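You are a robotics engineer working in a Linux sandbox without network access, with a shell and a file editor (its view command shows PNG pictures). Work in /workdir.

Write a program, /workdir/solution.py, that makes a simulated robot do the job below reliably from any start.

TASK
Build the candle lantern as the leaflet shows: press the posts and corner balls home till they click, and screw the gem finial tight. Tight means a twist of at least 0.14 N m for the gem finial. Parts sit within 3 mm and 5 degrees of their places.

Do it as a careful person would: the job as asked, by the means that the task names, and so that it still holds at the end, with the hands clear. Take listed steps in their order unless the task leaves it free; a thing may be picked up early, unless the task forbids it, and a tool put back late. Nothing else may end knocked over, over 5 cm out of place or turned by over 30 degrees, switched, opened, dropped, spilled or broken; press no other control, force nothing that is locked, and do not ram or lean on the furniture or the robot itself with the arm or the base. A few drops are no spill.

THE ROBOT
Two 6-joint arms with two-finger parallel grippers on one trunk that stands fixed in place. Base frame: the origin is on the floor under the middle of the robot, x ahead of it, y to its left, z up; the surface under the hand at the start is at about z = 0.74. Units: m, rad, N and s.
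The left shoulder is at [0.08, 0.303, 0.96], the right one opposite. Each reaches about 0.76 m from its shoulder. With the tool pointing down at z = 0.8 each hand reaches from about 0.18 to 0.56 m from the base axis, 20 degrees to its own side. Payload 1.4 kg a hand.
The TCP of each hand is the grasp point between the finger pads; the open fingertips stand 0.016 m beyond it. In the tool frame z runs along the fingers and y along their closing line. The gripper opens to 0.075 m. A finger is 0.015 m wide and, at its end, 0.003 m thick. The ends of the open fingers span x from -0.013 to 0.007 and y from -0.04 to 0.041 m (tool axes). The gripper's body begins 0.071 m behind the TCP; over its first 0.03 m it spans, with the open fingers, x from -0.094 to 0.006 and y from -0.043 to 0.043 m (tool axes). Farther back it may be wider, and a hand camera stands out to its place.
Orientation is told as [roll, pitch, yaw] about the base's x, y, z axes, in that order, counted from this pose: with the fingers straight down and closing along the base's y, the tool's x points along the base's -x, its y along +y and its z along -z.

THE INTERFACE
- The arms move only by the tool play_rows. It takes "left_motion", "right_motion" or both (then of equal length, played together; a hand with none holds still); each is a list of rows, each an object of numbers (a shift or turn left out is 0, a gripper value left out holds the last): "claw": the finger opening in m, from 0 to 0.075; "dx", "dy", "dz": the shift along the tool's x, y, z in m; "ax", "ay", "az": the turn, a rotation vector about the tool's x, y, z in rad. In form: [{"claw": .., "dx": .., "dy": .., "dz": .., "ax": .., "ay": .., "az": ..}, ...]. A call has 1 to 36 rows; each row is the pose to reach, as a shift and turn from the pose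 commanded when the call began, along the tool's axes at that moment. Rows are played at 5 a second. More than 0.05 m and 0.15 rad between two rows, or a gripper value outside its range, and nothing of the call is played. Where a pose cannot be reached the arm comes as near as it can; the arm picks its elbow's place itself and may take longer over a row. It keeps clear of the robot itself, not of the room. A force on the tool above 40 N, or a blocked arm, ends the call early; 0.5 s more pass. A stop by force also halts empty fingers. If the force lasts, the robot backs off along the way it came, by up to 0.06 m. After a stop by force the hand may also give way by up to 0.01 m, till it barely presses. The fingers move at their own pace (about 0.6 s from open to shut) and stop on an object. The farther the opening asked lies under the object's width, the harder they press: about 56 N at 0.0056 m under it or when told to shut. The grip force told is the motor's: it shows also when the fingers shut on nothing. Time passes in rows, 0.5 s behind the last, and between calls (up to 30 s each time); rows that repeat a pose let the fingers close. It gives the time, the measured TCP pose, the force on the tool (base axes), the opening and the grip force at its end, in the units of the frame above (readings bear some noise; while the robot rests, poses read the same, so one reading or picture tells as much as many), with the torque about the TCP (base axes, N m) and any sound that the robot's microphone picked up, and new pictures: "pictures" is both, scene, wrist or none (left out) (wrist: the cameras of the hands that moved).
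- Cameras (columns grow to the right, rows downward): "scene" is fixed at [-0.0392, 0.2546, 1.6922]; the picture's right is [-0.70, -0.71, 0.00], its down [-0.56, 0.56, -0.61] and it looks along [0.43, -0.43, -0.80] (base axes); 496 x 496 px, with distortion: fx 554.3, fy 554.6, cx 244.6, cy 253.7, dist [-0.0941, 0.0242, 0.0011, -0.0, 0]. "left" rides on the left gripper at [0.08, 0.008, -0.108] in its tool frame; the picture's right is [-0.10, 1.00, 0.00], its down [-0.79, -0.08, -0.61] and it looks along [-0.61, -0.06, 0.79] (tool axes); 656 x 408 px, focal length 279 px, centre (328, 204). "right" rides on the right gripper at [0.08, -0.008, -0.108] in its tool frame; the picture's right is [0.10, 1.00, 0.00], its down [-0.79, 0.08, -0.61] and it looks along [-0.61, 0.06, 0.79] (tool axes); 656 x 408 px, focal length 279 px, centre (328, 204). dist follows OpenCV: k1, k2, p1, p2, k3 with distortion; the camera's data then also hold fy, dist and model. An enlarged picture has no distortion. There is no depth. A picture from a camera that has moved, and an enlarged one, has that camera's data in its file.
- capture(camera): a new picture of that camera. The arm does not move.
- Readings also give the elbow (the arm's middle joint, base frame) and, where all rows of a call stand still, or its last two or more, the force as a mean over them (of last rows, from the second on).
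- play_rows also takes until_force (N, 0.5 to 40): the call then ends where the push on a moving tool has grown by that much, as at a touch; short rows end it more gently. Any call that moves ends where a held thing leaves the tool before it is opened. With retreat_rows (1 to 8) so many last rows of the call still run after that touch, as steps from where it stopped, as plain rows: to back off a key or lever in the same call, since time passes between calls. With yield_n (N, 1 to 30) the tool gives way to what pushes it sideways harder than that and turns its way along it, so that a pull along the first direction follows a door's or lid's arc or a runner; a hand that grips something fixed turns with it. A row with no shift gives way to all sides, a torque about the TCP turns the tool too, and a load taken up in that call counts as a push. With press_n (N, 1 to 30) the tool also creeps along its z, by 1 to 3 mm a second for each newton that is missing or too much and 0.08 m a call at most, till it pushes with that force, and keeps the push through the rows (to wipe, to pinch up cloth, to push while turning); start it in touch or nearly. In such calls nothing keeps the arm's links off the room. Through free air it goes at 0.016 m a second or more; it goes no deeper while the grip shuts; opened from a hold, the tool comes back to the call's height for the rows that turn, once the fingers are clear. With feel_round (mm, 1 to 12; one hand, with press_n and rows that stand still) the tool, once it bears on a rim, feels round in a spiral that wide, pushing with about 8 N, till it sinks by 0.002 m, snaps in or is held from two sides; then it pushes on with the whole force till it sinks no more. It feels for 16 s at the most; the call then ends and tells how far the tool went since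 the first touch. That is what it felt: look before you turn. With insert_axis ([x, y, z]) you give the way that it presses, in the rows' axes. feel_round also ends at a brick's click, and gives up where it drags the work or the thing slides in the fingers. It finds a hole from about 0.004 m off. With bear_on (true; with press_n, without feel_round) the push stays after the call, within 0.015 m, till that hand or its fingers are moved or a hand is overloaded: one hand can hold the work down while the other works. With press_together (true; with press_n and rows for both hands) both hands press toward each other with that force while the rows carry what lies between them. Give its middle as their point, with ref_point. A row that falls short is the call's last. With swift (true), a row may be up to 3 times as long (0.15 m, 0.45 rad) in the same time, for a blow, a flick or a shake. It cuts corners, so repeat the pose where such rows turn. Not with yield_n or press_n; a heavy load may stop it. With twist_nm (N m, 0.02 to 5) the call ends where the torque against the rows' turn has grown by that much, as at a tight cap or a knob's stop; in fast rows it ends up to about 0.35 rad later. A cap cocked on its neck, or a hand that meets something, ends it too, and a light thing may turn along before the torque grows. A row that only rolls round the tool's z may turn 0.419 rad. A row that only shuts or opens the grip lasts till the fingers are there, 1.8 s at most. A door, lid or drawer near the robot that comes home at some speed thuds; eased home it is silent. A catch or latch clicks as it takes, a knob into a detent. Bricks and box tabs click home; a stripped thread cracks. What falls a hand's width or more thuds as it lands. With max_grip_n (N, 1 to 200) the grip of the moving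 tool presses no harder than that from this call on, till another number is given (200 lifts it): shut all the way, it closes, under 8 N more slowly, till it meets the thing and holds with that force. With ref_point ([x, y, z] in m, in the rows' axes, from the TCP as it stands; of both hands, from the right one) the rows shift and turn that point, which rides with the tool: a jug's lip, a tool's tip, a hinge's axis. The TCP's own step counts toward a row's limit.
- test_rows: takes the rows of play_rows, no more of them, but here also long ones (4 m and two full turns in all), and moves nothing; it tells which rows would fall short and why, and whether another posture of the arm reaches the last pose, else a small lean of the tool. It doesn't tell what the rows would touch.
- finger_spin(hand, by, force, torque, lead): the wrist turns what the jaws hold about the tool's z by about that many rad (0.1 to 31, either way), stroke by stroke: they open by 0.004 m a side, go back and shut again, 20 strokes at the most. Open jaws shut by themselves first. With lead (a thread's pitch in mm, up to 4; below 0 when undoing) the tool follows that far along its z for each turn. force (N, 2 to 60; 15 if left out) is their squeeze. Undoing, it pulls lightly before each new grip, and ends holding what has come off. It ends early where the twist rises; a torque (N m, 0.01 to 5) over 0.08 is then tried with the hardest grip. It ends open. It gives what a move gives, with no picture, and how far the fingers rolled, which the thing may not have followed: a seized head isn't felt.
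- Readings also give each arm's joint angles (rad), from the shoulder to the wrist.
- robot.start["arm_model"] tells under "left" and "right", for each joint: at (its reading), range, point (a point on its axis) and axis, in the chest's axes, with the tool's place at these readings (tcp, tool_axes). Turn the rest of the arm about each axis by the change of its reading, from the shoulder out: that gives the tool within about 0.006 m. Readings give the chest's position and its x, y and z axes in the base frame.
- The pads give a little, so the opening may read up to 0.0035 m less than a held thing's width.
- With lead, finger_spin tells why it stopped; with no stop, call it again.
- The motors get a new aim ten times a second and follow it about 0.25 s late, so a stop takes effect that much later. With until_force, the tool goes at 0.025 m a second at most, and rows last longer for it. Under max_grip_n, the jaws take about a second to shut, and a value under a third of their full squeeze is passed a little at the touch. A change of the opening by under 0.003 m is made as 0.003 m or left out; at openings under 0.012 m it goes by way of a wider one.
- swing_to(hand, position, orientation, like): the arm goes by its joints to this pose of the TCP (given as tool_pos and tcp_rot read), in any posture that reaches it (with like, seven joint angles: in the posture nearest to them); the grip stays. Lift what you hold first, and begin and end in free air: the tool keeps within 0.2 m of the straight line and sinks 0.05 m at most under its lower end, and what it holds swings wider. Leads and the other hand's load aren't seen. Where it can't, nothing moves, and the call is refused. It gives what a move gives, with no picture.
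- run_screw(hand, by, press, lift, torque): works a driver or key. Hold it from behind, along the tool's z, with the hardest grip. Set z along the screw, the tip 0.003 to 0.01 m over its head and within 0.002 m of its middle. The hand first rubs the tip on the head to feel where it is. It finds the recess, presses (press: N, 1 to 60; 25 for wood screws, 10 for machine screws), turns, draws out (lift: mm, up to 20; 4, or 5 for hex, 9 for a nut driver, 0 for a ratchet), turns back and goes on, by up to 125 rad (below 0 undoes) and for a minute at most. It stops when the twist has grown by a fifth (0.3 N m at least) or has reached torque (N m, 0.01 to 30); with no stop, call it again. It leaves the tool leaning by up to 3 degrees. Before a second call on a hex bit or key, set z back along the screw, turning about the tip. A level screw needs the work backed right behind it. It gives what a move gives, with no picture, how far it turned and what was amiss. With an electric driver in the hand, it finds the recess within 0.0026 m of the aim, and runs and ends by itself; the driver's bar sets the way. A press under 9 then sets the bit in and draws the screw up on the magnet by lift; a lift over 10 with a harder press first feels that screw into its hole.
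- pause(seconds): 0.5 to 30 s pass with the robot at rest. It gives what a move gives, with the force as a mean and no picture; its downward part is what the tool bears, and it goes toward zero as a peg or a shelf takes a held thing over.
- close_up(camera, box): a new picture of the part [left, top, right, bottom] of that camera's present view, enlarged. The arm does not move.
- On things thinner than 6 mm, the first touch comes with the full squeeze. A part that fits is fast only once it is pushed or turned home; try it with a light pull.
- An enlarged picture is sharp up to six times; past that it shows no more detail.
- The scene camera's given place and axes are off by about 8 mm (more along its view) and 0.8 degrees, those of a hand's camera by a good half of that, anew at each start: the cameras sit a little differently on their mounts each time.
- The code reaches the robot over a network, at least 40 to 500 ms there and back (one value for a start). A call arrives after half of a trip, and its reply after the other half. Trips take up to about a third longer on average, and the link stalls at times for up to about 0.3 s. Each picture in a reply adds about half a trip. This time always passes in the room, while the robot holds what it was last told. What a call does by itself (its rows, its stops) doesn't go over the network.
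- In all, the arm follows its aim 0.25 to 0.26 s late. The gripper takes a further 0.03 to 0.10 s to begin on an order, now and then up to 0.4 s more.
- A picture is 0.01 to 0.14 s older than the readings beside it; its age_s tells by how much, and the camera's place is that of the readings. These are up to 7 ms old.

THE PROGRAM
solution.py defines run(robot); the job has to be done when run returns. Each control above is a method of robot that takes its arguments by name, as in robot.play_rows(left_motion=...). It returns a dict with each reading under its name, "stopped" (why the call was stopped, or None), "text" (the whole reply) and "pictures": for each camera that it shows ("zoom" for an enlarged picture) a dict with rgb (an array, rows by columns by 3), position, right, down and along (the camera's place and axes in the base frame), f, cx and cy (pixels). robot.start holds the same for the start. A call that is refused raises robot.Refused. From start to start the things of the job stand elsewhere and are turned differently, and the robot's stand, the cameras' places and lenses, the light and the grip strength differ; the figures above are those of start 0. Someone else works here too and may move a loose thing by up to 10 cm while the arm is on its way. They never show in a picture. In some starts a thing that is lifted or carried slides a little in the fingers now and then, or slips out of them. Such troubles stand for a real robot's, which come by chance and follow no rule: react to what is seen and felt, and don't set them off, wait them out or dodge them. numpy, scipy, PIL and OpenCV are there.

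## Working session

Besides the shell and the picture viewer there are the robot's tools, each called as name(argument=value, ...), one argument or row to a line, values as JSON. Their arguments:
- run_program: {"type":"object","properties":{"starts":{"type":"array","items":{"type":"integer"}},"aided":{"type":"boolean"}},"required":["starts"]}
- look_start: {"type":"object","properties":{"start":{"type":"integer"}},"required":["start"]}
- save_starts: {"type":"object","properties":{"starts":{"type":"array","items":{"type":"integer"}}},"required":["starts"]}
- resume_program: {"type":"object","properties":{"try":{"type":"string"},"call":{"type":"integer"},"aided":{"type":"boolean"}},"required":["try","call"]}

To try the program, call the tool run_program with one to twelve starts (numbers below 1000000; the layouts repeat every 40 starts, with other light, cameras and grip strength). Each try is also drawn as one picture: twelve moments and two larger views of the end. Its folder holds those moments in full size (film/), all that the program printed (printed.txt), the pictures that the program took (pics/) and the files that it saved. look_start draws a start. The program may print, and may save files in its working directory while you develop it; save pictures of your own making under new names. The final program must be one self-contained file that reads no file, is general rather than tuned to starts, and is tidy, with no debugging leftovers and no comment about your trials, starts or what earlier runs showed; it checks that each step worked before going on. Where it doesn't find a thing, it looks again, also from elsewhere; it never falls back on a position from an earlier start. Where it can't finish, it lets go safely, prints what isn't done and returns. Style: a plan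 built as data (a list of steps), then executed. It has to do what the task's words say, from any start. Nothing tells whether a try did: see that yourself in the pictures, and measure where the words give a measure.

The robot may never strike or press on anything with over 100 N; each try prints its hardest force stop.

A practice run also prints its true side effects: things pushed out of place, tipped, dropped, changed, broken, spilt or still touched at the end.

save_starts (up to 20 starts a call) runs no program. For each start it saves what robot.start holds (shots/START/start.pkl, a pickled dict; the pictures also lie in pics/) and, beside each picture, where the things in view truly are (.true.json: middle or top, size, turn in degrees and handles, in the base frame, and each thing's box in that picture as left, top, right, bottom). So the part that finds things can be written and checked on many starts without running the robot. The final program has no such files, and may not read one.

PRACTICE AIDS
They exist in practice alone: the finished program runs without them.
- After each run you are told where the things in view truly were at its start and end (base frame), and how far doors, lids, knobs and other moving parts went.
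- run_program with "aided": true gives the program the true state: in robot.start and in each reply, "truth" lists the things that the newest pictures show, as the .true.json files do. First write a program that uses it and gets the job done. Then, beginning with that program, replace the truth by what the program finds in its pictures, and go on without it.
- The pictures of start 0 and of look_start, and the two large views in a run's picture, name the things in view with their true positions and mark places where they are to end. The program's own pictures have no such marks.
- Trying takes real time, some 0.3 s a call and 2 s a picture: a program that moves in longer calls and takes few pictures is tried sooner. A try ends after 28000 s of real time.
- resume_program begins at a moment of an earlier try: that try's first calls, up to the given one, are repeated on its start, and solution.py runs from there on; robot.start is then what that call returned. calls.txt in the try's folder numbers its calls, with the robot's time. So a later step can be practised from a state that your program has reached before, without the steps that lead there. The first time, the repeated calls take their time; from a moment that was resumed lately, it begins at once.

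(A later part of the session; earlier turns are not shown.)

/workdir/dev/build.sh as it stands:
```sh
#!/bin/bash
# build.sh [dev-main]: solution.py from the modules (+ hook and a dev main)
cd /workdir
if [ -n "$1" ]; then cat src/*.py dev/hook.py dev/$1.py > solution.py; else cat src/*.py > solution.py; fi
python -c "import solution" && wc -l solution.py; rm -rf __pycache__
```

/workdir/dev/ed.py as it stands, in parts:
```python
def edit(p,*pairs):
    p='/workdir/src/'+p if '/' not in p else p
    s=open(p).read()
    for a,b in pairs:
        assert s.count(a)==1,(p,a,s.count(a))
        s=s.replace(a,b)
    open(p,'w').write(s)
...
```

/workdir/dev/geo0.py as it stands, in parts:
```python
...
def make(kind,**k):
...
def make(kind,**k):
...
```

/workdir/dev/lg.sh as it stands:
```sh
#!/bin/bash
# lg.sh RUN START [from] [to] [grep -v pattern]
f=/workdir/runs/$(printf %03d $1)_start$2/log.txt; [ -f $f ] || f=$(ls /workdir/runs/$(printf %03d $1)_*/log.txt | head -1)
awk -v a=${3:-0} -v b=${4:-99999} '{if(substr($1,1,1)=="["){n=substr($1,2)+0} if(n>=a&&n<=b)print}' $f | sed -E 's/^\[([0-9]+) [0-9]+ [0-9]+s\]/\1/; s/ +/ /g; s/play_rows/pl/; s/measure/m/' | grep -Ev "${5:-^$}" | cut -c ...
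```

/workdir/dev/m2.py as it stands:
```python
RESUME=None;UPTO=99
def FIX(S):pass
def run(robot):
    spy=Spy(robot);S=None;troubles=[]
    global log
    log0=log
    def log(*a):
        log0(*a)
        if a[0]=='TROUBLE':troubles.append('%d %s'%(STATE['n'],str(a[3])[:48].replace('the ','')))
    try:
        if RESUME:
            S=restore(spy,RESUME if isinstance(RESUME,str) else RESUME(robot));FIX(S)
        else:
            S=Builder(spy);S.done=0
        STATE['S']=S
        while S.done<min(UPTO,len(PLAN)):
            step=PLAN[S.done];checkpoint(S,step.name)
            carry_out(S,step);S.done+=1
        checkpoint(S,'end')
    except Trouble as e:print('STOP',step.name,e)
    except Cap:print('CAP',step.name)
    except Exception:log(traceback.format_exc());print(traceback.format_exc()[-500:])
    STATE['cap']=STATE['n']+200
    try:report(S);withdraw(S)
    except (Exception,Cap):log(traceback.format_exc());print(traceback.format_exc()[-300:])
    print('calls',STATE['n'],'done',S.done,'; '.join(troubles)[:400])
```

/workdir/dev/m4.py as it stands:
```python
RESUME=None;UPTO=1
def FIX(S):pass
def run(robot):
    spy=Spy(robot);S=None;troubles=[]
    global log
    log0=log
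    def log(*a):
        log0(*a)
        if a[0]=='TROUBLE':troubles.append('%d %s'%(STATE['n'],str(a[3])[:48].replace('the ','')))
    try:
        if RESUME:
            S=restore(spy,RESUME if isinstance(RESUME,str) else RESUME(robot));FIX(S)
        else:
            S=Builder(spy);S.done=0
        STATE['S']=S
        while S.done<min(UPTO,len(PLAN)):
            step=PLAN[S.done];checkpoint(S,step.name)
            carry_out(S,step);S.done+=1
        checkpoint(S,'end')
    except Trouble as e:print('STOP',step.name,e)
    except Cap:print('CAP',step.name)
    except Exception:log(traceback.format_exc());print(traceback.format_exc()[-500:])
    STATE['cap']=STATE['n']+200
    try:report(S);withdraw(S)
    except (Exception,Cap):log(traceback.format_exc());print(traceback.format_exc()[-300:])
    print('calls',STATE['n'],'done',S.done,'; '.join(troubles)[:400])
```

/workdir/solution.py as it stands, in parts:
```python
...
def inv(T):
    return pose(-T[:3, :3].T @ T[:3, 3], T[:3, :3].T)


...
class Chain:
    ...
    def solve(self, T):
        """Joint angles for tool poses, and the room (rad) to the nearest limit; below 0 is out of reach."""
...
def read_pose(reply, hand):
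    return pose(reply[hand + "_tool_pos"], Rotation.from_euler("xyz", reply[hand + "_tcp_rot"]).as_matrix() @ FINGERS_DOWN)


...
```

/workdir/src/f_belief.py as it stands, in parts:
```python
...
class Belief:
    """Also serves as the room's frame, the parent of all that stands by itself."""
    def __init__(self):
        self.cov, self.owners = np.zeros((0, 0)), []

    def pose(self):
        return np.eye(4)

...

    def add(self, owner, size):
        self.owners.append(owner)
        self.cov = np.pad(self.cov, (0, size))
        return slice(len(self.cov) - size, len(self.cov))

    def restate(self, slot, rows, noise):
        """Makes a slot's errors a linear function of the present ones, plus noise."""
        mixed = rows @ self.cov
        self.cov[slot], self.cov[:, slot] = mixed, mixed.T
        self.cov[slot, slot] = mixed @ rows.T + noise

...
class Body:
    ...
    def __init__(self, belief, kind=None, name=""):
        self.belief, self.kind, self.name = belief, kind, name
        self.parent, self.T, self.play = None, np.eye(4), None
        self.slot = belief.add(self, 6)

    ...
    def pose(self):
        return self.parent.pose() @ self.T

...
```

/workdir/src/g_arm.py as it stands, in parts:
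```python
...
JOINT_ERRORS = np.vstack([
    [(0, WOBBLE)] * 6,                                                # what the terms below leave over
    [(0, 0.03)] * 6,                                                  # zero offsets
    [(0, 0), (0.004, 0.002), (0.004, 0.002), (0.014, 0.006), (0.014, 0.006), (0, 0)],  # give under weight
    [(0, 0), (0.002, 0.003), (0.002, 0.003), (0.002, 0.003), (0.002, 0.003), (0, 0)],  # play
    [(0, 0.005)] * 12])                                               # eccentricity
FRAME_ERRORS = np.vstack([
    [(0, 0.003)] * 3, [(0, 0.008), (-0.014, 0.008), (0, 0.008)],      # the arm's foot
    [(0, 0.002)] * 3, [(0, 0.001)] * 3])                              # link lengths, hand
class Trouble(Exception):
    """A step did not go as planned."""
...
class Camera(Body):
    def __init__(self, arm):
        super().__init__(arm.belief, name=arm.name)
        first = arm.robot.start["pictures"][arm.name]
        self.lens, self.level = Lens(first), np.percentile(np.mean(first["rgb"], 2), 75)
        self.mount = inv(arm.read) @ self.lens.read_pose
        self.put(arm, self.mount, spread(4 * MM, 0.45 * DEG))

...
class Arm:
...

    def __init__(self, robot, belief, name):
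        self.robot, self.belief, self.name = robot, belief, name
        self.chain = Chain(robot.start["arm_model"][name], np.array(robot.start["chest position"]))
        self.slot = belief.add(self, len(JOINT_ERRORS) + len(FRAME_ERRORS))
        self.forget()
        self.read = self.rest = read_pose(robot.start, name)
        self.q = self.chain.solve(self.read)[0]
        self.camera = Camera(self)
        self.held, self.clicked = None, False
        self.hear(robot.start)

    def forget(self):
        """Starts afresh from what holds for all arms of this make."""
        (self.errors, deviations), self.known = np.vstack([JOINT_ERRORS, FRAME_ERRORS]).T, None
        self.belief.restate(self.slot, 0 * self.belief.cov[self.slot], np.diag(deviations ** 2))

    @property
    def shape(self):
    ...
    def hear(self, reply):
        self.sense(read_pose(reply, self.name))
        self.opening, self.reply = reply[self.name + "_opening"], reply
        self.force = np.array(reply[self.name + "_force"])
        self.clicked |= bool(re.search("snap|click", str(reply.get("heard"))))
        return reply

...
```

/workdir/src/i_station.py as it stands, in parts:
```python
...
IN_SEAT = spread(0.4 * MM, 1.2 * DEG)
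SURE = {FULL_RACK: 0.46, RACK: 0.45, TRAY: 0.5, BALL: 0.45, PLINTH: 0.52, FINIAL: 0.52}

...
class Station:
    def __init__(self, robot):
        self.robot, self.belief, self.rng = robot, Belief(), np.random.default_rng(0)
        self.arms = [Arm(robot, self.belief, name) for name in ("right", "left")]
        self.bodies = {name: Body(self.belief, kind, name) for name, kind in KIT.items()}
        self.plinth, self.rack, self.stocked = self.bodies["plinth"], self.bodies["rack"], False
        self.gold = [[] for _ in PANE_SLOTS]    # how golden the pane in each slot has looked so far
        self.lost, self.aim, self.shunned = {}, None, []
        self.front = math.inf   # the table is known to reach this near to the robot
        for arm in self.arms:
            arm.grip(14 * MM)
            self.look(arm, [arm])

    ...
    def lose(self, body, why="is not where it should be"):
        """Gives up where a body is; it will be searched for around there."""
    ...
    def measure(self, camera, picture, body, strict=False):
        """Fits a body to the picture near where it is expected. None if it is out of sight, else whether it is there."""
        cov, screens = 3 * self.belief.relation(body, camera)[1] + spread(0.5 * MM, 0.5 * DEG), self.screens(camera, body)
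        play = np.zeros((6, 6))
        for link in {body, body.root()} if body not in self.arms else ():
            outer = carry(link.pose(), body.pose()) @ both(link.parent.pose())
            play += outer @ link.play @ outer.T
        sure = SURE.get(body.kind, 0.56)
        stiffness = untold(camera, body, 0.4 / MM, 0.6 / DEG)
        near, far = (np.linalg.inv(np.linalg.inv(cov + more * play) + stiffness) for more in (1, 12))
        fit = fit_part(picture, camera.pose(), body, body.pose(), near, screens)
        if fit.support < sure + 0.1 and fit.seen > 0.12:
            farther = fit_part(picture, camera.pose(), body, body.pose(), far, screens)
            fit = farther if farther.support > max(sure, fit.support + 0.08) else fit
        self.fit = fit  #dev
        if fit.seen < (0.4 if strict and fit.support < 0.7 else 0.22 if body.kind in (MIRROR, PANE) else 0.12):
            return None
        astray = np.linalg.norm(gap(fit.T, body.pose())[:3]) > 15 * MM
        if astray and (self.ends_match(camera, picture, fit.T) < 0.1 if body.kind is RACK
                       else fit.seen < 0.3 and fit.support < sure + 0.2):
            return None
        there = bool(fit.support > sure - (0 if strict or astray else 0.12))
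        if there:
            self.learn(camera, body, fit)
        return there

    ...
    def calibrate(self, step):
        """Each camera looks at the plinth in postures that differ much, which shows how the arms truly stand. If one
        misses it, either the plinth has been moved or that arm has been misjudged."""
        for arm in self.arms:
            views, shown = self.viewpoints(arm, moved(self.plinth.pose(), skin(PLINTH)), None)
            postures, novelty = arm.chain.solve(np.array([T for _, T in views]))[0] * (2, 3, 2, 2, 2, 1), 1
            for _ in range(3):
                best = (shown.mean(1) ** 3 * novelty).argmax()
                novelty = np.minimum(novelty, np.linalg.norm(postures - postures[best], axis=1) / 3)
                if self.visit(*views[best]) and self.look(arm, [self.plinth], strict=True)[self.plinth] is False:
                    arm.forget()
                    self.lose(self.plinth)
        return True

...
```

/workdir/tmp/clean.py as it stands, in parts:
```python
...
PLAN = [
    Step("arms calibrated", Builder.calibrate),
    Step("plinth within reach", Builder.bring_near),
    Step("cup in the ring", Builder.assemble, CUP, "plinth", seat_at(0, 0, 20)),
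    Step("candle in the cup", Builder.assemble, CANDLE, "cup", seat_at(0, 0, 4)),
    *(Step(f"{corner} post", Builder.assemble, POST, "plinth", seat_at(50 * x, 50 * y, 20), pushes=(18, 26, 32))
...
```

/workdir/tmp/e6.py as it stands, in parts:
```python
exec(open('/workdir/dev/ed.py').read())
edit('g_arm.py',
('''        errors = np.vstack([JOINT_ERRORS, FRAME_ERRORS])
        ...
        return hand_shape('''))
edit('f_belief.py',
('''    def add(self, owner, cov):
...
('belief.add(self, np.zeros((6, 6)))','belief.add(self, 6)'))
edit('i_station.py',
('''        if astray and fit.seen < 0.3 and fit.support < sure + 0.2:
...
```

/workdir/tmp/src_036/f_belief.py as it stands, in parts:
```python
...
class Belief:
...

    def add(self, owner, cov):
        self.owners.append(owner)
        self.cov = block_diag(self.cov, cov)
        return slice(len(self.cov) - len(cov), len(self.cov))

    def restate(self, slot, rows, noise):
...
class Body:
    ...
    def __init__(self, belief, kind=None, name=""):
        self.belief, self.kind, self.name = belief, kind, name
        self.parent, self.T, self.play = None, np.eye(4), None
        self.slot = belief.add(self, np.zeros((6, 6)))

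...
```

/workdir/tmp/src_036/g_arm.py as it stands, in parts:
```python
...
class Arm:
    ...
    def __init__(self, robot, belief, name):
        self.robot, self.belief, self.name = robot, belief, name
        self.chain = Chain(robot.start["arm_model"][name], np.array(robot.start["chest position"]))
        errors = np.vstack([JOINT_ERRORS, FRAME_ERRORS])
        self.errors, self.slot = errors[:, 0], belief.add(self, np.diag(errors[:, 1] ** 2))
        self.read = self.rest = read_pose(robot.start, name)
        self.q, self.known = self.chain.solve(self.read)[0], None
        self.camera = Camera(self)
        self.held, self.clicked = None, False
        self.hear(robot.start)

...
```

```bash
cd /workdir && cat > tmp/e7.py <<'E'
exec(open('/workdir/dev/ed.py').read())
edit('g_arm.py',
('''        self.slot = belief.add(self, len(JOINT_ERRORS) + len(FRAME_ERRORS))
        self.forget()
        self.read = self.rest = read_pose(robot.start, name)
        self.q = self.chain.solve(self.read)[0]
''','''        errors = np.vstack([JOINT_ERRORS, FRAME_ERRORS])
        self.errors, self.slot = errors[:, 0], belief.add(self, np.diag(errors[:, 1] ** 2))
        self.read = self.rest = read_pose(reply, name)
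        self.q, self.known = self.chain.solve(self.read)[0], None
'''),
('''    def forget(self):
        """Starts afresh from what holds for all arms of this make."""
        (self.errors, deviations), self.known = np.vstack([JOINT_ERRORS, FRAME_ERRORS]).T, None
        self.belief.restate(self.slot, 0 * self.belief.cov[self.slot], np.diag(deviations ** 2))

''',''),
('''    def __init__(self, robot, belief, name):
        self.robot, self.belief, self.name = robot, belief, name
''','''    def __init__(self, robot, belief, name, reply):
        self.robot, self.belief, self.name = robot, belief, name
'''),
('        self.hear(robot.start)\n','        self.hear(reply)\n'),
('self.mount = inv(arm.read) @ self.lens.read_pose','self.mount = inv(read_pose(arm.robot.start, arm.name)) @ self.lens.read_pose'))
edit('f_belief.py',
('''    def add(self, owner, size):
        self.owners.append(owner)
        self.cov = np.pad(self.cov, (0, size))
        return slice(len(self.cov) - size, len(self.cov))
''','''    def add(self, owner, cov):
        self.owners.append(owner)
        self.cov = block_diag(self.cov, cov)
        return slice(len(self.cov) - len(cov), len(self.cov))
'''),
('belief.add(self, 6)','belief.add(self, np.zeros((6, 6)))'))
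edit('i_station.py',
('''        self.robot, self.belief, self.rng = robot, Belief(), np.random.default_rng(0)
        self.arms = [Arm(robot, self.belief, name) for name in ("right", "left")]
''','''        self.robot, self.rng = robot, np.random.default_rng(0)
        self.start_afresh()

    def start_afresh(self):
        """Takes nothing as known but where each camera sees its own fingers."""
        self.belief, reply = Belief(), self.robot.pause(seconds=0.5)
        self.arms = [Arm(self.robot, self.belief, name, reply) for name in ("right", "left")]
'''),
('''        misses it, either the plinth has been moved or that arm has been misjudged."""
''','''        misses it, some earlier sighting may have been false."""
'''),
('''                    arm.forget()
                    self.lose(self.plinth)
''','''                    self.start_afresh()
                    raise Trouble("the cameras do not agree where the plinth is")
'''))
E
python tmp/e7.py; cat dev/hook.py | sed -n 1,60p
dev/build.sh m4; sed -i 's/self.ends_match(camera, picture, fit.T) < 0.1 if body.kind is RACK/False if body.kind is RACK/; s/RACK: 0.45, TRAY/RACK: 0.42, TRAY/' solution.py
```

```text
# ======================= development hook =======================
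import pickle,time,io,sys,os,traceback
np.set_printoptions(suppress=True,linewidth=200,precision=2)
U=np.array([MM]*3+[DEG]*3)
LOG=open('log.txt','w');STATE=dict(n=0,pic=0,t=0);T00=time.process_time()
import resource
def log(*a):
    m=resource.getrusage(resource.RUSAGE_SELF).ru_maxrss/1e3
    if m>STATE.get('mem',0)+15:STATE['mem']=m;a=a+('MEM %.0f'%m,)
    print('[%d %.0f %.0fs]'%(STATE['n'],STATE['t'],time.process_time()-T00),*a,file=LOG,flush=True)
def brief(r):
    o=[]
    for h in('left','right'):
        if STATE.get('hand')in(h,'both') and h+'_force' in r:o.append('F%s T%s w%.1f'%(np.round(r[h+'_force'],0),np.round(r[h+'_torque'],2),r[h+'_opening']*1e3))
    ex={k:v for k,v in r.items() if not k.startswith(('left','right','chest')) and k not in('text','t','pictures','truth') and v}
    return ' '.join(o)+' '+(str(ex) if ex else '')
class Cap(BaseException):pass
class Spy:
    def __init__(s,r):s.r=r;s.start=r.start;s.Refused=r.Refused
    def __getattr__(s,n):
        f=getattr(s.r,n)
        def g(**k):
            if STATE['n']>STATE.get('cap',2600):raise Cap()
            STATE['n']+=1;r=f(**k);STATE['t']=r.get('t',STATE['t']);STATE['hand']=k.get('hand') or ('left' if 'left_motion' in k else 'right')
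            if r.get('truth'):STATE['truth']=r['truth']
            if n=='test_rows':
                if 'every row is in reach' not in r['text']:log('test_rows',r['text'][:260].replace('\n',' '))
            elif n not in('capture','close_up'):
                rows=k.get('left_motion')or k.get('right_motion')or[]
                log(n,STATE['hand'][0],len(rows),np.array([rows[-1].get(x,0) for x in ROW_KEYS])/U if rows else'',{a:b for a,b in k.items() if'motion'not in a and b!=200}or'',brief(r))
                if 'out of reach' in r['text']:log('   SHORT',[l for l in r['text'].split('\n') if 'out of reach' in l][0][:220])
                if r.get('stopped'):log('   TEXT',' | '.join(l for l in r['text'].split('\n') if not l.startswith(('left','right','chest','t:')))[:500])
            return r
        return g
def overlay(S,camera,pic,body,fit,tag):
    if not SAVE:return
    im=(255*(pic.rgb[:,:,::-1]/255.)**.85).astype(np.uint8)
    if fit.T is not None:
        o=Outline(pic,camera,body.shape,fit.T,STATE['screens'],1200)
        for u in o.pixels:cv2.circle(im,tuple(np.int32(u*16)),9,(0,0,255),-1,cv2.LINE_AA,4)
    cv2.putText(im,tag,(4,400),0,.55,(0,255,0),2)
    os.makedirs('o',exist_ok=True);cv2.imwrite('o/%04d_%s.jpg'%(STATE['n'],getattr(body,'name','').replace(' ','')),im,[cv2.IMWRITE_JPEG_QUALITY,85])
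SAVE=True
def wrap(cls,name):
    f=getattr(cls,name)
    def d(g):setattr(cls,name,lambda *a,**k:g(f,*a,**k));return g
    return d
@wrap(Station,'screens')
def _(f,*a,**k):STATE['screens']=f(*a,**k);return STATE['screens']
@wrap(Station,'measure')
def _(f,S,camera,pictures,body,*a,**k):
    C=camera.pose();before=inv(C)@body.pose();r=f(S,camera,pictures,body,*a,**k);fit=S.fit
    d=gap(C@inv(camera.pose())@body.pose(),C@before)/U
    log('  measure',camera.name[0],body.name,r,'sup %.2f seen %.2f surp %.0f'%(fit.support,fit.seen,getattr(fit,'surprise',-1)),'moved',np.round(d,1),'z%.1f'%(pictures.f/279))
    if r is not None:overlay(S,C,pictures,body,fit,'%d %s %.2f'%(STATE['n'],body.name,fit.support))
    return r
@wrap(Station,'examine')
def _(f,S,camera,wide,body,guess):
    fit,T,pic=f(S,camera,wide,body,guess)
2669 solution.py
```

run_program(
  starts=[81],
)

```text
start 81: the program ran to its end; ended at 101 s after 61 calls; force stops 0; side effects: none; picture: runs/041_start81/film.png
truly, at the start (base frame, m): lantern plinth middle [0.4, -0.217, 0.753], turned -141.0 degrees; mirror pane middle [0.356, 0.061, 0.797], turned -85.0 degrees; lattice pane middle [0.424, 0.067, 0.797], turned -85.0 degrees; lattice pane middle [0.492, 0.072, 0.797], turned -85.0 degrees; lattice pane middle [0.56, 0.077, 0.797], turned -85.0 degrees; candle cup middle [0.353, -0.395, 0.76], turned -90.0 degrees; battery candle middle [0.353, -0.475, 0.781], turned -90.0 degrees; top frame middle [0.503, -0.425, 0.759], turned -90.0 degrees; lantern roof middle [0.533, -0.562, 0.774], turned -90.0 degrees; grooved post middle [0.367, -0.058, 0.808], turned -85.0 degrees; grooved post middle [0.435, -0.053, 0.808], turned -85.0 degrees; grooved post middle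 [0.503, -0.048, 0.808], turned -85.0 degrees; grooved post middle [0.571, -0.042, 0.808], turned -85.0 degrees; gem finial middle [0.315, -0.529, 0.76], turned -54.0 degrees; corner ball middle [0.268, -0.476, 0.75], turned 72.0 degrees; corner ball middle [0.448, -0.645, 0.75], turned -109.0 degrees
truly, at the end (base frame, m): lantern plinth middle [0.4, -0.217, 0.753], turned -141.0 degrees; mirror pane middle [0.356, 0.061, 0.797], turned -85.0 degrees; lattice pane middle [0.424, 0.067, 0.797], turned -85.0 degrees; lattice pane middle [0.492, 0.072, 0.797], turned -85.0 degrees; lattice pane middle [0.56, 0.077, 0.797], turned -85.0 degrees; candle cup middle [0.353, -0.395, 0.76], turned -90.0 degrees; battery candle middle [0.353, -0.475, 0.781], turned -90.0 degrees; top frame middle [0.503, -0.425, 0.759], turned -90.0 degrees; lantern roof middle [0.533, -0.562, 0.774], turned -90.0 degrees; grooved post middle [0.367, -0.058, 0.808], turned -85.0 degrees; grooved post middle [0.435, -0.053, 0.808], turned -85.0 degrees; grooved post middle [0.503, -0.048, 0.808], turned -85.0 degrees; grooved post middle [0.571, -0.042, 0.808], turned -85.0 degrees; gem finial middle [0.315, -0.529, 0.76], turned -54.0 degrees; corner ball middle [0.268, -0.476, 0.75], turned 72.0 degrees; corner ball middle [0.448, -0.645, 0.75], turned -109.0 degrees
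calls 61 done 1
```

```bash
cd /workdir && W=120 dev/lg.sh 41 81 15 199 ' pl |examine|FRONT|None|CUTS| post | pane | r plinth| r tray'
```

```text
27 m l plinth True sup 0.73 seen 0.27 surp 4 moved [-1.4 3.2 8.5 -0.8 -0.6 -0.2] z1.0
27 m l rack True sup 0.51 seen 0.69 surp 3 moved [-1.7 1.1 2.2 0.2 -0.2 0.1] z1.0
30 m l rack True sup 0.59 seen 0.79 surp 5 moved [ 0.3 3. 3. -0.4 -0. 0.1] z1.0
34 m r rack True sup 0.71 seen 0.40 surp 1 moved [-0. 0. -0.3 0. 0.2 0. ] z1.0
38 m r rack True sup 0.78 seen 0.27 surp 2 moved [-0.8 -0.2 -0.1 -0.1 0. 0.1] z1.0
51 m l plinth True sup 0.66 seen 0.80 surp 1 moved [-0.2 -1.1 -0.9 -0.1 -0. -0.1] z1.0
51 m l tray True sup 0.80 seen 0.44 surp 0 moved [-0.5 0. 0.4 -0. 0. -0.1] z1.0
52 m l plinth True sup 0.72 seen 0.81 surp 6 moved [ 0.3 0.4 -0.6 0. -0. 0. ] z2.7
55 m l plinth True sup 0.65 seen 0.88 surp 2 moved [ 2.6 1.6 1. 0. -0.1 0.3] z1.0
56 m l plinth True sup 0.67 seen 0.88 surp 2 moved [ 0.3 0. -0.3 -0. -0.1 0. ] z3.2
59 m l plinth True sup 0.59 seen 0.93 surp 0 moved [-0.8 -0.8 -0.2 0. -0. -0.2] z1.0
59 m l rack True sup 0.73 seen 0.41 surp 2 moved [ 0.4 -0.4 0.2 0.1 -0. -0.1] z1.0
59 m l tray True sup 0.66 seen 0.73 surp 13 moved [ 0.9 0.7 -1.8 0.1 0. 0. ] z1.0
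60 m l plinth True sup 0.73 seen 0.93 surp 1 moved [ 0.2 0.2 -0.2 -0. 0. 0. ] z3.1
60 CHECKPOINT end
60 plinth room [ 395.5 -211.7 752.7] yaw 40 tilt 0
60 rack room [460.3 35.6 757.6] yaw 6 tilt 0
60 frame room [ 502.6 -417.5 756.5] yaw 1 tilt 0
60 roof room [ 537.2 -554.2 771.1] yaw 1 tilt 0
60 cup room [ 353.4 -390. 757.4] yaw 0 tilt 0
60 candle room [ 354.9 -470. 779. ] yaw 0 tilt 1
60 finial room [ 318.2 -525.6 756.3] yaw 15 tilt 0
60 ball 1 room [ 270. -474. 745.3] yaw 58 tilt 139
60 ball 2 room [ 431.9 -542.4 754.1] yaw -0 tilt 0
60 ball 3 room [ 400.4 -470.6 754.3] yaw 0 tilt 0
60 ball 4 room [ 453.2 -639. 746.1] yaw 23 tilt 126
60 tray room [ 456.7 -470.3 756. ] yaw 1 tilt 0
60 mirror rack [348.4 65.4 797.2] yaw 96 tilt 0
```

```bash
cd /workdir && cp dev/m2.py dev/m4.py && cat >> dev/m4.py <<'E'
_cal=PLAN[0].skill
def _forced(S,step):
    if not STATE.get('forced'):
        STATE['forced']=1;S.plinth.T=pose((0.045,0.045,0))@S.plinth.T
    return _cal(S,step)
PLAN[0]=PLAN[0]._replace(skill=_forced)
E
dev/build.sh m4; cp -r src tmp/src_042
```

```text
2675 solution.py
```

run_program(
  starts=[81,83,84,85,86,87,88,89,90,91],
)

```text
start 81: the program ran to its end; ended at 1802 s after 1411 calls; force stops 0; side effects: none; picture: runs/042_start81/film.png
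truly, at the start (base frame, m): lantern plinth middle [0.4, -0.217, 0.753], turned -141.0 degrees; mirror pane middle [0.356, 0.061, 0.797], turned -85.0 degrees; lattice pane middle [0.424, 0.067, 0.797], turned -85.0 degrees; lattice pane middle [0.492, 0.072, 0.797], turned -85.0 degrees; lattice pane middle [0.56, 0.077, 0.797], turned -85.0 degrees; candle cup middle [0.353, -0.395, 0.76], turned -90.0 degrees; battery candle middle [0.353, -0.475, 0.781], turned -90.0 degrees; top frame middle [0.503, -0.425, 0.759], turned -90.0 degrees; lantern roof middle [0.533, -0.562, 0.774], turned -90.0 degrees; grooved post middle [0.367, -0.058, 0.808], turned -85.0 degrees; grooved post middle [0.435, -0.053, 0.808], turned -85.0 degrees; grooved post middle [0.503, -0.048, 0.808], turned -85.0 degrees; grooved post middle [0.571, -0.042, 0.808], turned -85.0 degrees; gem finial middle [0.315, -0.529, 0.76], turned -54.0 degrees; corner ball middle [0.268, -0.476, 0.75], turned 72.0 degrees; corner ball middle [0.448, -0.645, 0.75], turned -109.0 degrees
truly, at the end (base frame, m): lantern plinth middle [0.385, -0.226, 0.753], turned -153.0 degrees; lattice pane middle [0.363, -0.182, 0.809], turned -153.0 degrees; lattice pane middle [0.408, -0.27, 0.809], turned -153.0 degrees; candle cup middle [0.384, -0.226, 0.772], turned 88.0 degrees; battery candle middle [0.385, -0.226, 0.797], turned -172.0 degrees; top frame middle [0.385, -0.226, 0.871], turned 116.0 degrees; lantern roof middle [0.385, -0.227, 0.895], turned -64.0 degrees; grooved post middle [0.407, -0.159, 0.808], turned 116.0 degrees; grooved post middle [0.452, -0.248, 0.808], turned -63.0 degrees; grooved post middle [0.318, -0.204, 0.808], turned 117.0 degrees; gem finial middle [0.385, -0.227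, 0.924], turned 49.0 degrees; corner ball middle [0.456, -0.25, 0.885], turned -178.0 degrees; corner ball middle [0.409, -0.155, 0.885], turned 31.0 degrees; corner ball middle [0.314, -0.202, 0.885], turned 38.0 degrees; corner ball middle [0.36, -0.297, 0.885], turned 161.0 degrees; roof board middle [0.458, -0.48, 0.758], turned -90.0 degrees
calls 1411 done 20 88 cameras do not agree where plinth is

start 83: the program ran to its end; ended at 1764 s after 1348 calls; force stops 0; side effects: none; picture: runs/042_start83/film.png
truly, at the start (base frame, m): lantern plinth middle [0.377, -0.105, 0.753], turned 30.0 degrees; mirror pane middle [0.25, 0.169, 0.797], turned -90.0 degrees; lattice pane middle [0.318, 0.169, 0.797], turned -90.0 degrees; lattice pane middle [0.386, 0.17, 0.797], turned -90.0 degrees; lattice pane middle [0.454, 0.171, 0.797], turned -90.0 degrees; candle cup middle [0.248, -0.285, 0.76], turned -147.0 degrees; battery candle middle [0.241, -0.382, 0.781], turned -22.0 degrees; top frame middle [0.39, -0.297, 0.759], turned 76.0 degrees; lantern roof middle [0.463, -0.474, 0.774], turned -89.0 degrees; grooved post middle [0.253, 0.049, 0.808], turned -90.0 degrees; grooved post middle [0.321, 0.049, 0.808], turned -90.0 degrees; grooved post middle [0.389, 0.05, 0.808], turned -90.0 degrees; grooved post middle [0.457, 0.051, 0.808], turned -90.0 degrees; gem finial middle [0.221, -0.462, 0.76], turned -90.0 degrees; corner ball middle [0.35, -0.465, 0.758], turned 141.0 degrees; corner ball middle [0.305, -0.422, 0.758], turned -80.0 degrees
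truly, at the end (base frame, m): lantern plinth middle [0.376, -0.102, 0.753], turned 29.0 degrees; mirror pane middle [0.419, -0.078, 0.809], turned -61.0 degrees; lattice pane middle [0.352, -0.059, 0.809], turned -151.0 degrees; lattice pane middle [0.4, -0.146, 0.809], turned -150.0 degrees; lattice pane middle [0.332, -0.126, 0.809], turned -60.0 degrees; candle cup middle [0.375, -0.103, 0.772], turned 107.0 degrees; battery candle middle [0.374, -0.103, 0.797], turned 142.0 degrees; top frame middle [0.376, -0.102, 0.871], turned 28.0 degrees; lantern roof middle [0.376, -0.102, 0.895], turned -62.0 degrees; grooved post middle [0.395, -0.034, 0.808], turned -151.0 degrees; grooved post middle [0.308, -0.083, 0.808], turned -61.0 degrees; grooved post middle [0.356, -0.17, 0.808], turned -61.0 degrees; gem finial middle [0.376, -0.102, 0.924], turned 17.0 degrees; corner ball middle [0.447, -0.124, 0.885], turned 137.0 degrees; corner ball middle [0.397, -0.03, 0.885], turned 39.0 degrees; corner ball middle [0.304, -0.081, 0.885], turned 143.0 degrees
calls 1348 done 20 76 cameras do not agree where plinth is

start 84: the program ran to its end; ended at 1815 s after 1221 calls; force stops 0; side effects: none; picture: runs/042_start84/film.png
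truly, at the start (base frame, m): lantern plinth middle [0.511, -0.227, 0.753], turned -9.0 degrees; mirror pane middle [0.333, 0.087, 0.797], turned -90.0 degrees; lattice pane middle [0.401, 0.087, 0.797], turned -90.0 degrees; lattice pane middle [0.469, 0.088, 0.797], turned -90.0 degrees; lattice pane middle [0.537, 0.088, 0.797], turned -90.0 degrees; candle cup middle [0.319, -0.394, 0.76], turned -111.0 degrees; battery candle middle [0.294, -0.47, 0.777], turned 43.0 degrees; top frame middle [0.504, -0.415, 0.759], turned -87.0 degrees; lantern roof middle [0.541, -0.55, 0.774], turned -87.0 degrees; grooved post middle [0.335, -0.033, 0.808], turned -90.0 degrees; grooved post middle [0.403, -0.033, 0.808], turned -90.0 degrees; grooved post middle [0.471, -0.032, 0.808], turned -90.0 degrees; grooved post middle [0.539, -0.032, 0.808], turned -90.0 degrees; gem finial middle [0.464, -0.53, 0.76], turned 70.0 degrees; corner ball middle [0.472, -0.591, 0.758], turned -165.0 degrees; corner ball middle [0.272, -0.566, 0.75], turned -1.0 degrees
truly, at the end (base frame, m): lantern plinth middle [0.4, -0.236, 0.753], turned -12.0 degrees; mirror pane middle [0.449, -0.245, 0.809], turned -102.0 degrees; lattice pane middle [0.411, -0.187, 0.809], turned 168.0 degrees; lattice pane middle [0.39, -0.284, 0.809], turned 168.0 degrees; candle cup middle [0.399, -0.235, 0.772], turned -4.0 degrees; top frame middle [0.4, -0.236, 0.871], turned -13.0 degrees; lantern roof middle [0.401, -0.237, 0.895], turned -103.0 degrees; grooved post middle [0.46, -0.197, 0.808], turned -102.0 degrees; grooved post middle [0.438, -0.295, 0.808], turned 168.0 degrees; grooved post middle [0.362, -0.176, 0.808], turned -102.0 degrees; grooved post middle [0.341, -0.274, 0.808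], turned -102.0 degrees; gem finial middle [0.401, -0.237, 0.924], turned -35.0 degrees; corner ball middle [0.337, -0.276, 0.885], turned 66.0 degrees; corner ball middle [0.44, -0.299, 0.885], turned 36.0 degrees; corner ball middle [0.36, -0.173, 0.885], turned -101.0 degrees; corner ball middle [0.464, -0.196, 0.885], turned -59.0 degrees
calls 1221 done 20 34 cameras do not agree where plinth is

start 85: the program ran to its end; ended at 1546 s after 1190 calls; force stops 0; side effects: none; picture: runs/042_start85/film.png
truly, at the start (base frame, m): lantern plinth middle [0.446, -0.132, 0.753], turned -7.0 degrees; mirror pane middle [0.227, 0.16, 0.797], turned -87.0 degrees; lattice pane middle [0.295, 0.164, 0.797], turned -87.0 degrees; lattice pane middle [0.363, 0.168, 0.797], turned -87.0 degrees; lattice pane middle [0.43, 0.172, 0.797], turned -87.0 degrees; candle cup middle [0.198, -0.252, 0.758], turned -41.0 degrees; battery candle middle [0.253, -0.375, 0.781], turned -90.0 degrees; top frame middle [0.403, -0.299, 0.759], turned -172.0 degrees; lantern roof middle [0.446, -0.46, 0.774], turned -176.0 degrees; grooved post middle [0.235, 0.04, 0.808], turned -87.0 degrees; grooved post middle [0.303, 0.044, 0.808], turned -87.0 degrees; grooved post middle [0.371, 0.048, 0.808], turned -87.0 degrees; grooved post middle [0.439, 0.052, 0.808], turned -87.0 degrees; gem finial middle [0.241, -0.446, 0.76], turned 83.0 degrees; corner ball middle [0.303, -0.437, 0.758], turned 127.0 degrees; corner ball middle [0.317, -0.504, 0.758], turned 11.0 degrees
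truly, at the end (base frame, m): lantern plinth middle [0.32, -0.085, 0.753], turned 16.0 degrees; mirror pane middle [0.369, -0.072, 0.809], turned -74.0 degrees; lattice pane middle [0.307, -0.036, 0.809], turned 16.0 degrees; lattice pane middle [0.334, -0.133, 0.809], turned -164.0 degrees; lattice pane middle [0.272, -0.098, 0.809], turned -74.0 degrees; candle cup middle [0.32, -0.086, 0.772], turned -89.0 degrees; battery candle middle [0.32, -0.086, 0.797], turned -90.0 degrees; top frame middle [0.321, -0.084, 0.871], turned 16.0 degrees; lantern roof middle [0.322, -0.084, 0.895], turned 15.0 degrees; grooved post middle [0.382, -0.119, 0.808], turned -74.0 degrees; grooved post middle [0.355, -0.023, 0.808], turned 16.0 degrees; grooved post middle [0.259, -0.05, 0.808], turned -75.0 degrees; grooved post middle [0.286, -0.146, 0.808], turned -164.0 degrees; gem finial middle [0.322, -0.084, 0.924], turned -89.0 degrees; corner ball middle [0.256, -0.047, 0.885], turned -97.0 degrees; corner ball middle [0.358, -0.018, 0.885], turned 9.0 degrees
calls 1190 done 20 85 cup is where no hand can take it

start 86: the program ran to its end; ended at 1723 s after 1365 calls; force stops 0; side effects: none; picture: runs/042_start86/film.png
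truly, at the start (base frame, m): lantern plinth middle [0.436, -0.208, 0.753], turned 13.0 degrees; mirror pane middle [0.341, 0.069, 0.797], turned -89.0 degrees; lattice pane middle [0.409, 0.071, 0.797], turned -89.0 degrees; lattice pane middle [0.477, 0.072, 0.797], turned -89.0 degrees; lattice pane middle [0.545, 0.073, 0.797], turned -89.0 degrees; candle cup middle [0.344, -0.387, 0.76], turned 77.0 degrees; battery candle middle [0.385, -0.463, 0.781], turned -78.0 degrees; top frame middle [0.504, -0.409, 0.759], turned 22.0 degrees; lantern roof middle [0.527, -0.634, 0.771], turned 98.0 degrees; grooved post middle [0.345, -0.051, 0.808], turned -89.0 degrees; grooved post middle [0.413, -0.049, 0.808], turned -89.0 degrees; grooved post middle [0.481, -0.048, 0.808], turned -89.0 degrees; grooved post middle [0.549, -0.047, 0.808], turned -89.0 degrees; gem finial middle [0.36, -0.549, 0.76], turned -117.0 degrees; corner ball middle [0.428, -0.601, 0.758], turned 139.0 degrees; corner ball middle [0.403, -0.53, 0.758], turned -90.0 degrees
truly, at the end (base frame, m): lantern plinth middle [0.369, -0.214, 0.753], turned 11.0 degrees; lattice pane middle [0.32, -0.223, 0.809], turned -79.0 degrees; candle cup middle [0.368, -0.214, 0.772], turned 103.0 degrees; battery candle middle [0.367, -0.214, 0.797], turned -46.0 degrees; top frame middle [0.369, -0.213, 0.871], turned 11.0 degrees; lantern roof middle [0.369, -0.214, 0.895], turned -170.0 degrees; grooved post middle [0.408, -0.155, 0.808], turned -169.0 degrees; grooved post middle [0.427, -0.253, 0.808], turned -169.0 degrees; grooved post middle [0.31, -0.174, 0.808], turned -79.0 degrees; grooved post middle [0.329, -0.272, 0.808], turned -79.0 degrees; gem finial middle [0.369, -0.214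, 0.924], turned -54.0 degrees; corner ball middle [0.307, -0.171, 0.885], turned 29.0 degrees; corner ball middle [0.412, -0.151, 0.885], turned -64.0 degrees; corner ball middle [0.431, -0.256, 0.885], turned 79.0 degrees; corner ball middle [0.327, -0.275, 0.885], turned -145.0 degrees; roof board middle [0.458, -0.48, 0.758], turned -90.0 degrees
calls 1365 done 20 58 cameras do not agree where plinth is

start 87: the program ran to its end; ended at 1536 s after 1302 calls; force stops 0; side effects: none; picture: runs/042_start87/film.png
truly, at the start (base frame, m): lantern plinth middle [0.475, -0.226, 0.753], turned 2.0 degrees; mirror pane middle [0.318, 0.082, 0.797], turned -91.0 degrees; lattice pane middle [0.386, 0.08, 0.797], turned -91.0 degrees; lattice pane middle [0.454, 0.078, 0.797], turned -91.0 degrees; lattice pane middle [0.522, 0.077, 0.797], turned -91.0 degrees; candle cup middle [0.265, -0.408, 0.76], turned 163.0 degrees; battery candle middle [0.399, -0.539, 0.781], turned -110.0 degrees; top frame middle [0.448, -0.442, 0.759], turned -94.0 degrees; lantern roof middle [0.497, -0.657, 0.772], turned 130.0 degrees; grooved post middle [0.317, -0.038, 0.808], turned -91.0 degrees; grooved post middle [0.385, -0.04, 0.808], turned -91.0 degrees; grooved post middle [0.453, -0.042, 0.808], turned -91.0 degrees; grooved post middle [0.521, -0.043, 0.808], turned -91.0 degrees; gem finial middle [0.251, -0.587, 0.76], turned 19.0 degrees; corner ball middle [0.214, -0.476, 0.75], turned -138.0 degrees; corner ball middle [0.341, -0.54, 0.758], turned -94.0 degrees
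truly, at the end (base frame, m): lantern plinth middle [0.388, -0.229, 0.753], turned 1.0 degrees; mirror pane middle [0.438, -0.228, 0.809], turned -89.0 degrees; lattice pane middle [0.388, -0.18, 0.809], turned -179.0 degrees; lattice pane middle [0.389, -0.279, 0.809], turned -180.0 degrees; lattice pane middle [0.338, -0.231, 0.809], turned -89.0 degrees; candle cup middle [0.387, -0.23, 0.772], turned -78.0 degrees; battery candle middle [0.387, -0.23, 0.797], turned 85.0 degrees; top frame middle [0.387, -0.229, 0.871], turned 0.0 degrees; lantern roof middle [0.387, -0.229, 0.895], turned -179.0 degrees; grooved post middle [0.437, -0.179, 0.808], turned -90.0 degrees; grooved post middle [0.439, -0.279, 0.808], turned 91.0 degrees; grooved post middle [0.337, -0.18, 0.808], turned -89.0 degrees; grooved post middle [0.339, -0.28, 0.808], turned -90.0 degrees; gem finial middle [0.387, -0.229, 0.924], turned 117.0 degrees; corner ball middle [0.441, -0.282, 0.885], turned -166.0 degrees; corner ball middle [0.334, -0.176, 0.885], turned -62.0 degrees
calls 1302 done 20 68 cameras do not agree where plinth is

start 88: the program ran to its end; ended at 1794 s after 1589 calls; force stops 0; side effects: none; picture: runs/042_start88/film.png
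truly, at the start (base frame, m): lantern plinth middle [0.507, 0.039, 0.753], turned 124.0 degrees; mirror pane middle [0.39, 0.328, 0.797], turned -88.0 degrees; lattice pane middle [0.458, 0.33, 0.797], turned -88.0 degrees; lattice pane middle [0.526, 0.333, 0.797], turned -88.0 degrees; lattice pane middle [0.594, 0.335, 0.797], turned -88.0 degrees; candle cup middle [0.363, -0.141, 0.76], turned 26.0 degrees; battery candle middle [0.423, -0.218, 0.781], turned 30.0 degrees; top frame middle [0.553, -0.175, 0.759], turned -90.0 degrees; lantern roof middle [0.583, -0.312, 0.774], turned -90.0 degrees; grooved post middle [0.397, 0.208, 0.808], turned -88.0 degrees; grooved post middle [0.464, 0.21, 0.808], turned -88.0 degrees; grooved post middle [0.532, 0.213, 0.808], turned -88.0 degrees; grooved post middle [0.6, 0.215, 0.808], turned -88.0 degrees; gem finial middle [0.346, -0.326, 0.755], turned 180.0 degrees; corner ball middle [0.431, -0.155, 0.758], turned -70.0 degrees; corner ball middle [0.46, -0.299, 0.758], turned 31.0 degrees
truly, at the end (base frame, m): lantern plinth middle [0.4, 0.06, 0.753], turned 114.0 degrees; lattice pane middle [0.38, 0.106, 0.809], turned -156.0 degrees; lattice pane middle [0.42, 0.014, 0.809], turned -156.0 degrees; lattice pane middle [0.354, 0.039, 0.809], turned 115.0 degrees; top frame middle [0.4, 0.061, 0.871], turned -66.0 degrees; lantern roof middle [0.4, 0.061, 0.895], turned -65.0 degrees; grooved post middle [0.424, 0.127, 0.808], turned -66.0 degrees; grooved post middle [0.333, 0.085, 0.808], turned 114.0 degrees; gem finial middle [0.4, 0.061, 0.924], turned -79.0 degrees; corner ball middle [0.426, 0.131, 0.885], turned -78.0 degrees; corner ball middle [0.47, 0.035, 0.885], turned 180.0 degrees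; corner ball middle [0.374, -0.009, 0.885], turned 123.0 degrees; corner ball middle [0.33, 0.087, 0.885], turned -173.0 degrees; pane board middle [0.502, 0.292, 0.758], turned -88.0 degrees
calls 1589 done 20 80 cameras do not agree where plinth is; 1106 ball 2 lies otherwise than it seemed; 1146 ball 3 is not where it should be; 1156 ball 3 lies otherwise than it seemed; 1257 finial is not where it should be

start 89: the program ran to its end; ended at 2238 s after 1419 calls; force stops 0; side effects: none; picture: runs/042_start89/film.png
truly, at the start (base frame, m): lantern plinth middle [0.423, -0.104, 0.753], turned -26.0 degrees; mirror pane middle [0.232, 0.182, 0.797], turned -93.0 degrees; lattice pane middle [0.299, 0.179, 0.797], turned -93.0 degrees; lattice pane middle [0.367, 0.176, 0.797], turned -93.0 degrees; lattice pane middle [0.435, 0.173, 0.797], turned -93.0 degrees; candle cup middle [0.253, -0.295, 0.76], turned -90.0 degrees; battery candle middle [0.283, -0.413, 0.781], turned 155.0 degrees; top frame middle [0.403, -0.325, 0.759], turned -90.0 degrees; lantern roof middle [0.437, -0.493, 0.774], turned 47.0 degrees; grooved post middle [0.228, 0.062, 0.808], turned -93.0 degrees; grooved post middle [0.296, 0.059, 0.808], turned -93.0 degrees; grooved post middle [0.364, 0.056, 0.808], turned -93.0 degrees; grooved post middle [0.432, 0.053, 0.808], turned -93.0 degrees; gem finial middle [0.159, -0.444, 0.752], turned -164.0 degrees; corner ball middle [0.243, -0.506, 0.758], turned 134.0 degrees; corner ball middle [0.196, -0.363, 0.752], turned -41.0 degrees
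truly, at the end (base frame, m): lantern plinth middle [0.309, -0.092, 0.753], turned -38.0 degrees; mirror pane middle [0.349, -0.122, 0.809], turned -128.0 degrees; lattice pane middle [0.34, -0.052, 0.809], turned -38.0 degrees; lattice pane middle [0.278, -0.131, 0.809], turned -37.0 degrees; lattice pane middle [0.27, -0.061, 0.809], turned -128.0 degrees; candle cup middle [0.309, -0.093, 0.772], turned -159.0 degrees; battery candle middle [0.308, -0.093, 0.797], turned 151.0 degrees; top frame middle [0.309, -0.091, 0.871], turned 52.0 degrees; lantern roof middle [0.31, -0.091, 0.895], turned -38.0 degrees; grooved post middle [0.318, -0.162, 0.808], turned -128.0 degrees; grooved post middle [0.38, -0.083, 0.808], turned -128.0 degrees; grooved post middle [0.3, -0.022, 0.808], turned -127.0 degrees; grooved post middle [0.239, -0.101, 0.808], turned -128.0 degrees; gem finial middle [0.31, -0.091, 0.924], turned -55.0 degrees; corner ball middle [0.3, -0.017, 0.885], turned 147.0 degrees; corner ball middle [0.384, -0.082, 0.885], turned -103.0 degrees
calls 1419 done 20 67 cameras do not agree where plinth is; 1033 ball 4 is not where it should be

start 90: the program ran to its end; ended at 1669 s after 1396 calls; force stops 0; side effects: none; picture: runs/042_start90/film.png
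truly, at the start (base frame, m): lantern plinth middle [0.312, -0.111, 0.753], turned 157.0 degrees; mirror pane middle [0.247, 0.189, 0.797], turned -93.0 degrees; lattice pane middle [0.315, 0.185, 0.797], turned -93.0 degrees; lattice pane middle [0.383, 0.181, 0.797], turned -93.0 degrees; lattice pane middle [0.451, 0.177, 0.797], turned -93.0 degrees; candle cup middle [0.233, -0.287, 0.76], turned 50.0 degrees; battery candle middle [0.22, -0.383, 0.781], turned 111.0 degrees; top frame middle [0.403, -0.325, 0.759], turned -90.0 degrees; lantern roof middle [0.435, -0.496, 0.774], turned -143.0 degrees; grooved post middle [0.241, 0.069, 0.808], turned -93.0 degrees; grooved post middle [0.309, 0.065, 0.808], turned -93.0 degrees; grooved post middle [0.377, 0.061, 0.808], turned -93.0 degrees; grooved post middle [0.445, 0.057, 0.808], turned -93.0 degrees; gem finial middle [0.16, -0.493, 0.752], turned 122.0 degrees; corner ball middle [0.232, -0.438, 0.758], turned 154.0 degrees; corner ball middle [0.303, -0.43, 0.758], turned -90.0 degrees
truly, at the end (base frame, m): lantern plinth middle [0.311, -0.11, 0.753], turned 156.0 degrees; lattice pane middle [0.291, -0.156, 0.809], turned -24.0 degrees; candle cup middle [0.311, -0.109, 0.772], turned -50.0 degrees; battery candle middle [0.31, -0.108, 0.797], turned 122.0 degrees; top frame middle [0.311, -0.11, 0.871], turned -25.0 degrees; lantern roof middle [0.311, -0.11, 0.895], turned -25.0 degrees; grooved post middle [0.336, -0.176, 0.808], turned 156.0 degrees; grooved post middle [0.286, -0.044, 0.808], turned -114.0 degrees; grooved post middle [0.245, -0.135, 0.808], turned 155.0 degrees; gem finial middle [0.311, -0.11, 0.924], turned -40.0 degrees; corner ball middle [0.337, -0.18, 0.885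], turned -80.0 degrees; corner ball middle [0.285, -0.039, 0.885], turned 126.0 degrees; corner ball middle [0.241, -0.136, 0.885], turned -145.0 degrees; corner ball middle [0.381, -0.084, 0.885], turned 86.0 degrees; roof board middle [0.358, -0.38, 0.758], turned -90.0 degrees
calls 1396 done 20 58 cameras do not agree where plinth is; 143 cameras do not agree where plinth is; 269 candle is not where it should be

start 91: the program ran to its end; ended at 1742 s after 1202 calls; force stops 0; side effects: none; picture: runs/042_start91/film.png
truly, at the start (base frame, m): lantern plinth middle [0.47, -0.225, 0.753], turned -4.0 degrees; mirror pane middle [0.325, 0.079, 0.797], turned -90.0 degrees; lattice pane middle [0.393, 0.078, 0.797], turned -90.0 degrees; lattice pane middle [0.461, 0.077, 0.797], turned -90.0 degrees; lattice pane middle [0.529, 0.077, 0.797], turned -90.0 degrees; candle cup middle [0.356, -0.381, 0.76], turned 110.0 degrees; battery candle middle [0.374, -0.459, 0.781], turned 146.0 degrees; top frame middle [0.503, -0.394, 0.759], turned 87.0 degrees; lantern roof middle [0.544, -0.675, 0.771], turned -140.0 degrees; grooved post middle [0.326, -0.041, 0.808], turned -90.0 degrees; grooved post middle [0.394, -0.042, 0.808], turned -90.0 degrees; grooved post middle [0.462, -0.043, 0.808], turned -90.0 degrees; grooved post middle [0.53, -0.043, 0.808], turned -90.0 degrees; gem finial middle [0.474, -0.524, 0.76], turned -169.0 degrees; corner ball middle [0.417, -0.531, 0.758], turned 54.0 degrees; corner ball middle [0.322, -0.54, 0.758], turned -176.0 degrees
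truly, at the end (base frame, m): lantern plinth middle [0.384, -0.222, 0.753], turned -5.0 degrees; mirror pane middle [0.434, -0.228, 0.809], turned -96.0 degrees; lattice pane middle [0.389, -0.173, 0.809], turned 175.0 degrees; lattice pane middle [0.38, -0.273, 0.809], turned 175.0 degrees; candle cup middle [0.384, -0.222, 0.772], turned 136.0 degrees; top frame middle [0.384, -0.222, 0.871], turned 84.0 degrees; lantern roof middle [0.384, -0.223, 0.895], turned -95.0 degrees; grooved post middle [0.438, -0.177, 0.808], turned -95.0 degrees; grooved post middle [0.429, -0.277, 0.808], turned 85.0 degrees; grooved post middle [0.339, -0.168, 0.808], turned -95.0 degrees; grooved post middle [0.33, -0.268, 0.808], turned -95.0 degrees; gem finial middle [0.384, -0.223, 0.924], turned -155.0 degrees; corner ball middle [0.432, -0.28, 0.885], turned 94.0 degrees; corner ball middle [0.337, -0.165, 0.885], turned -151.0 degrees; corner ball middle [0.442, -0.175, 0.885], turned 19.0 degrees; corner ball middle [0.326, -0.27, 0.885], turned 110.0 degrees
calls 1202 done 20 43 cameras do not agree where plinth is
```

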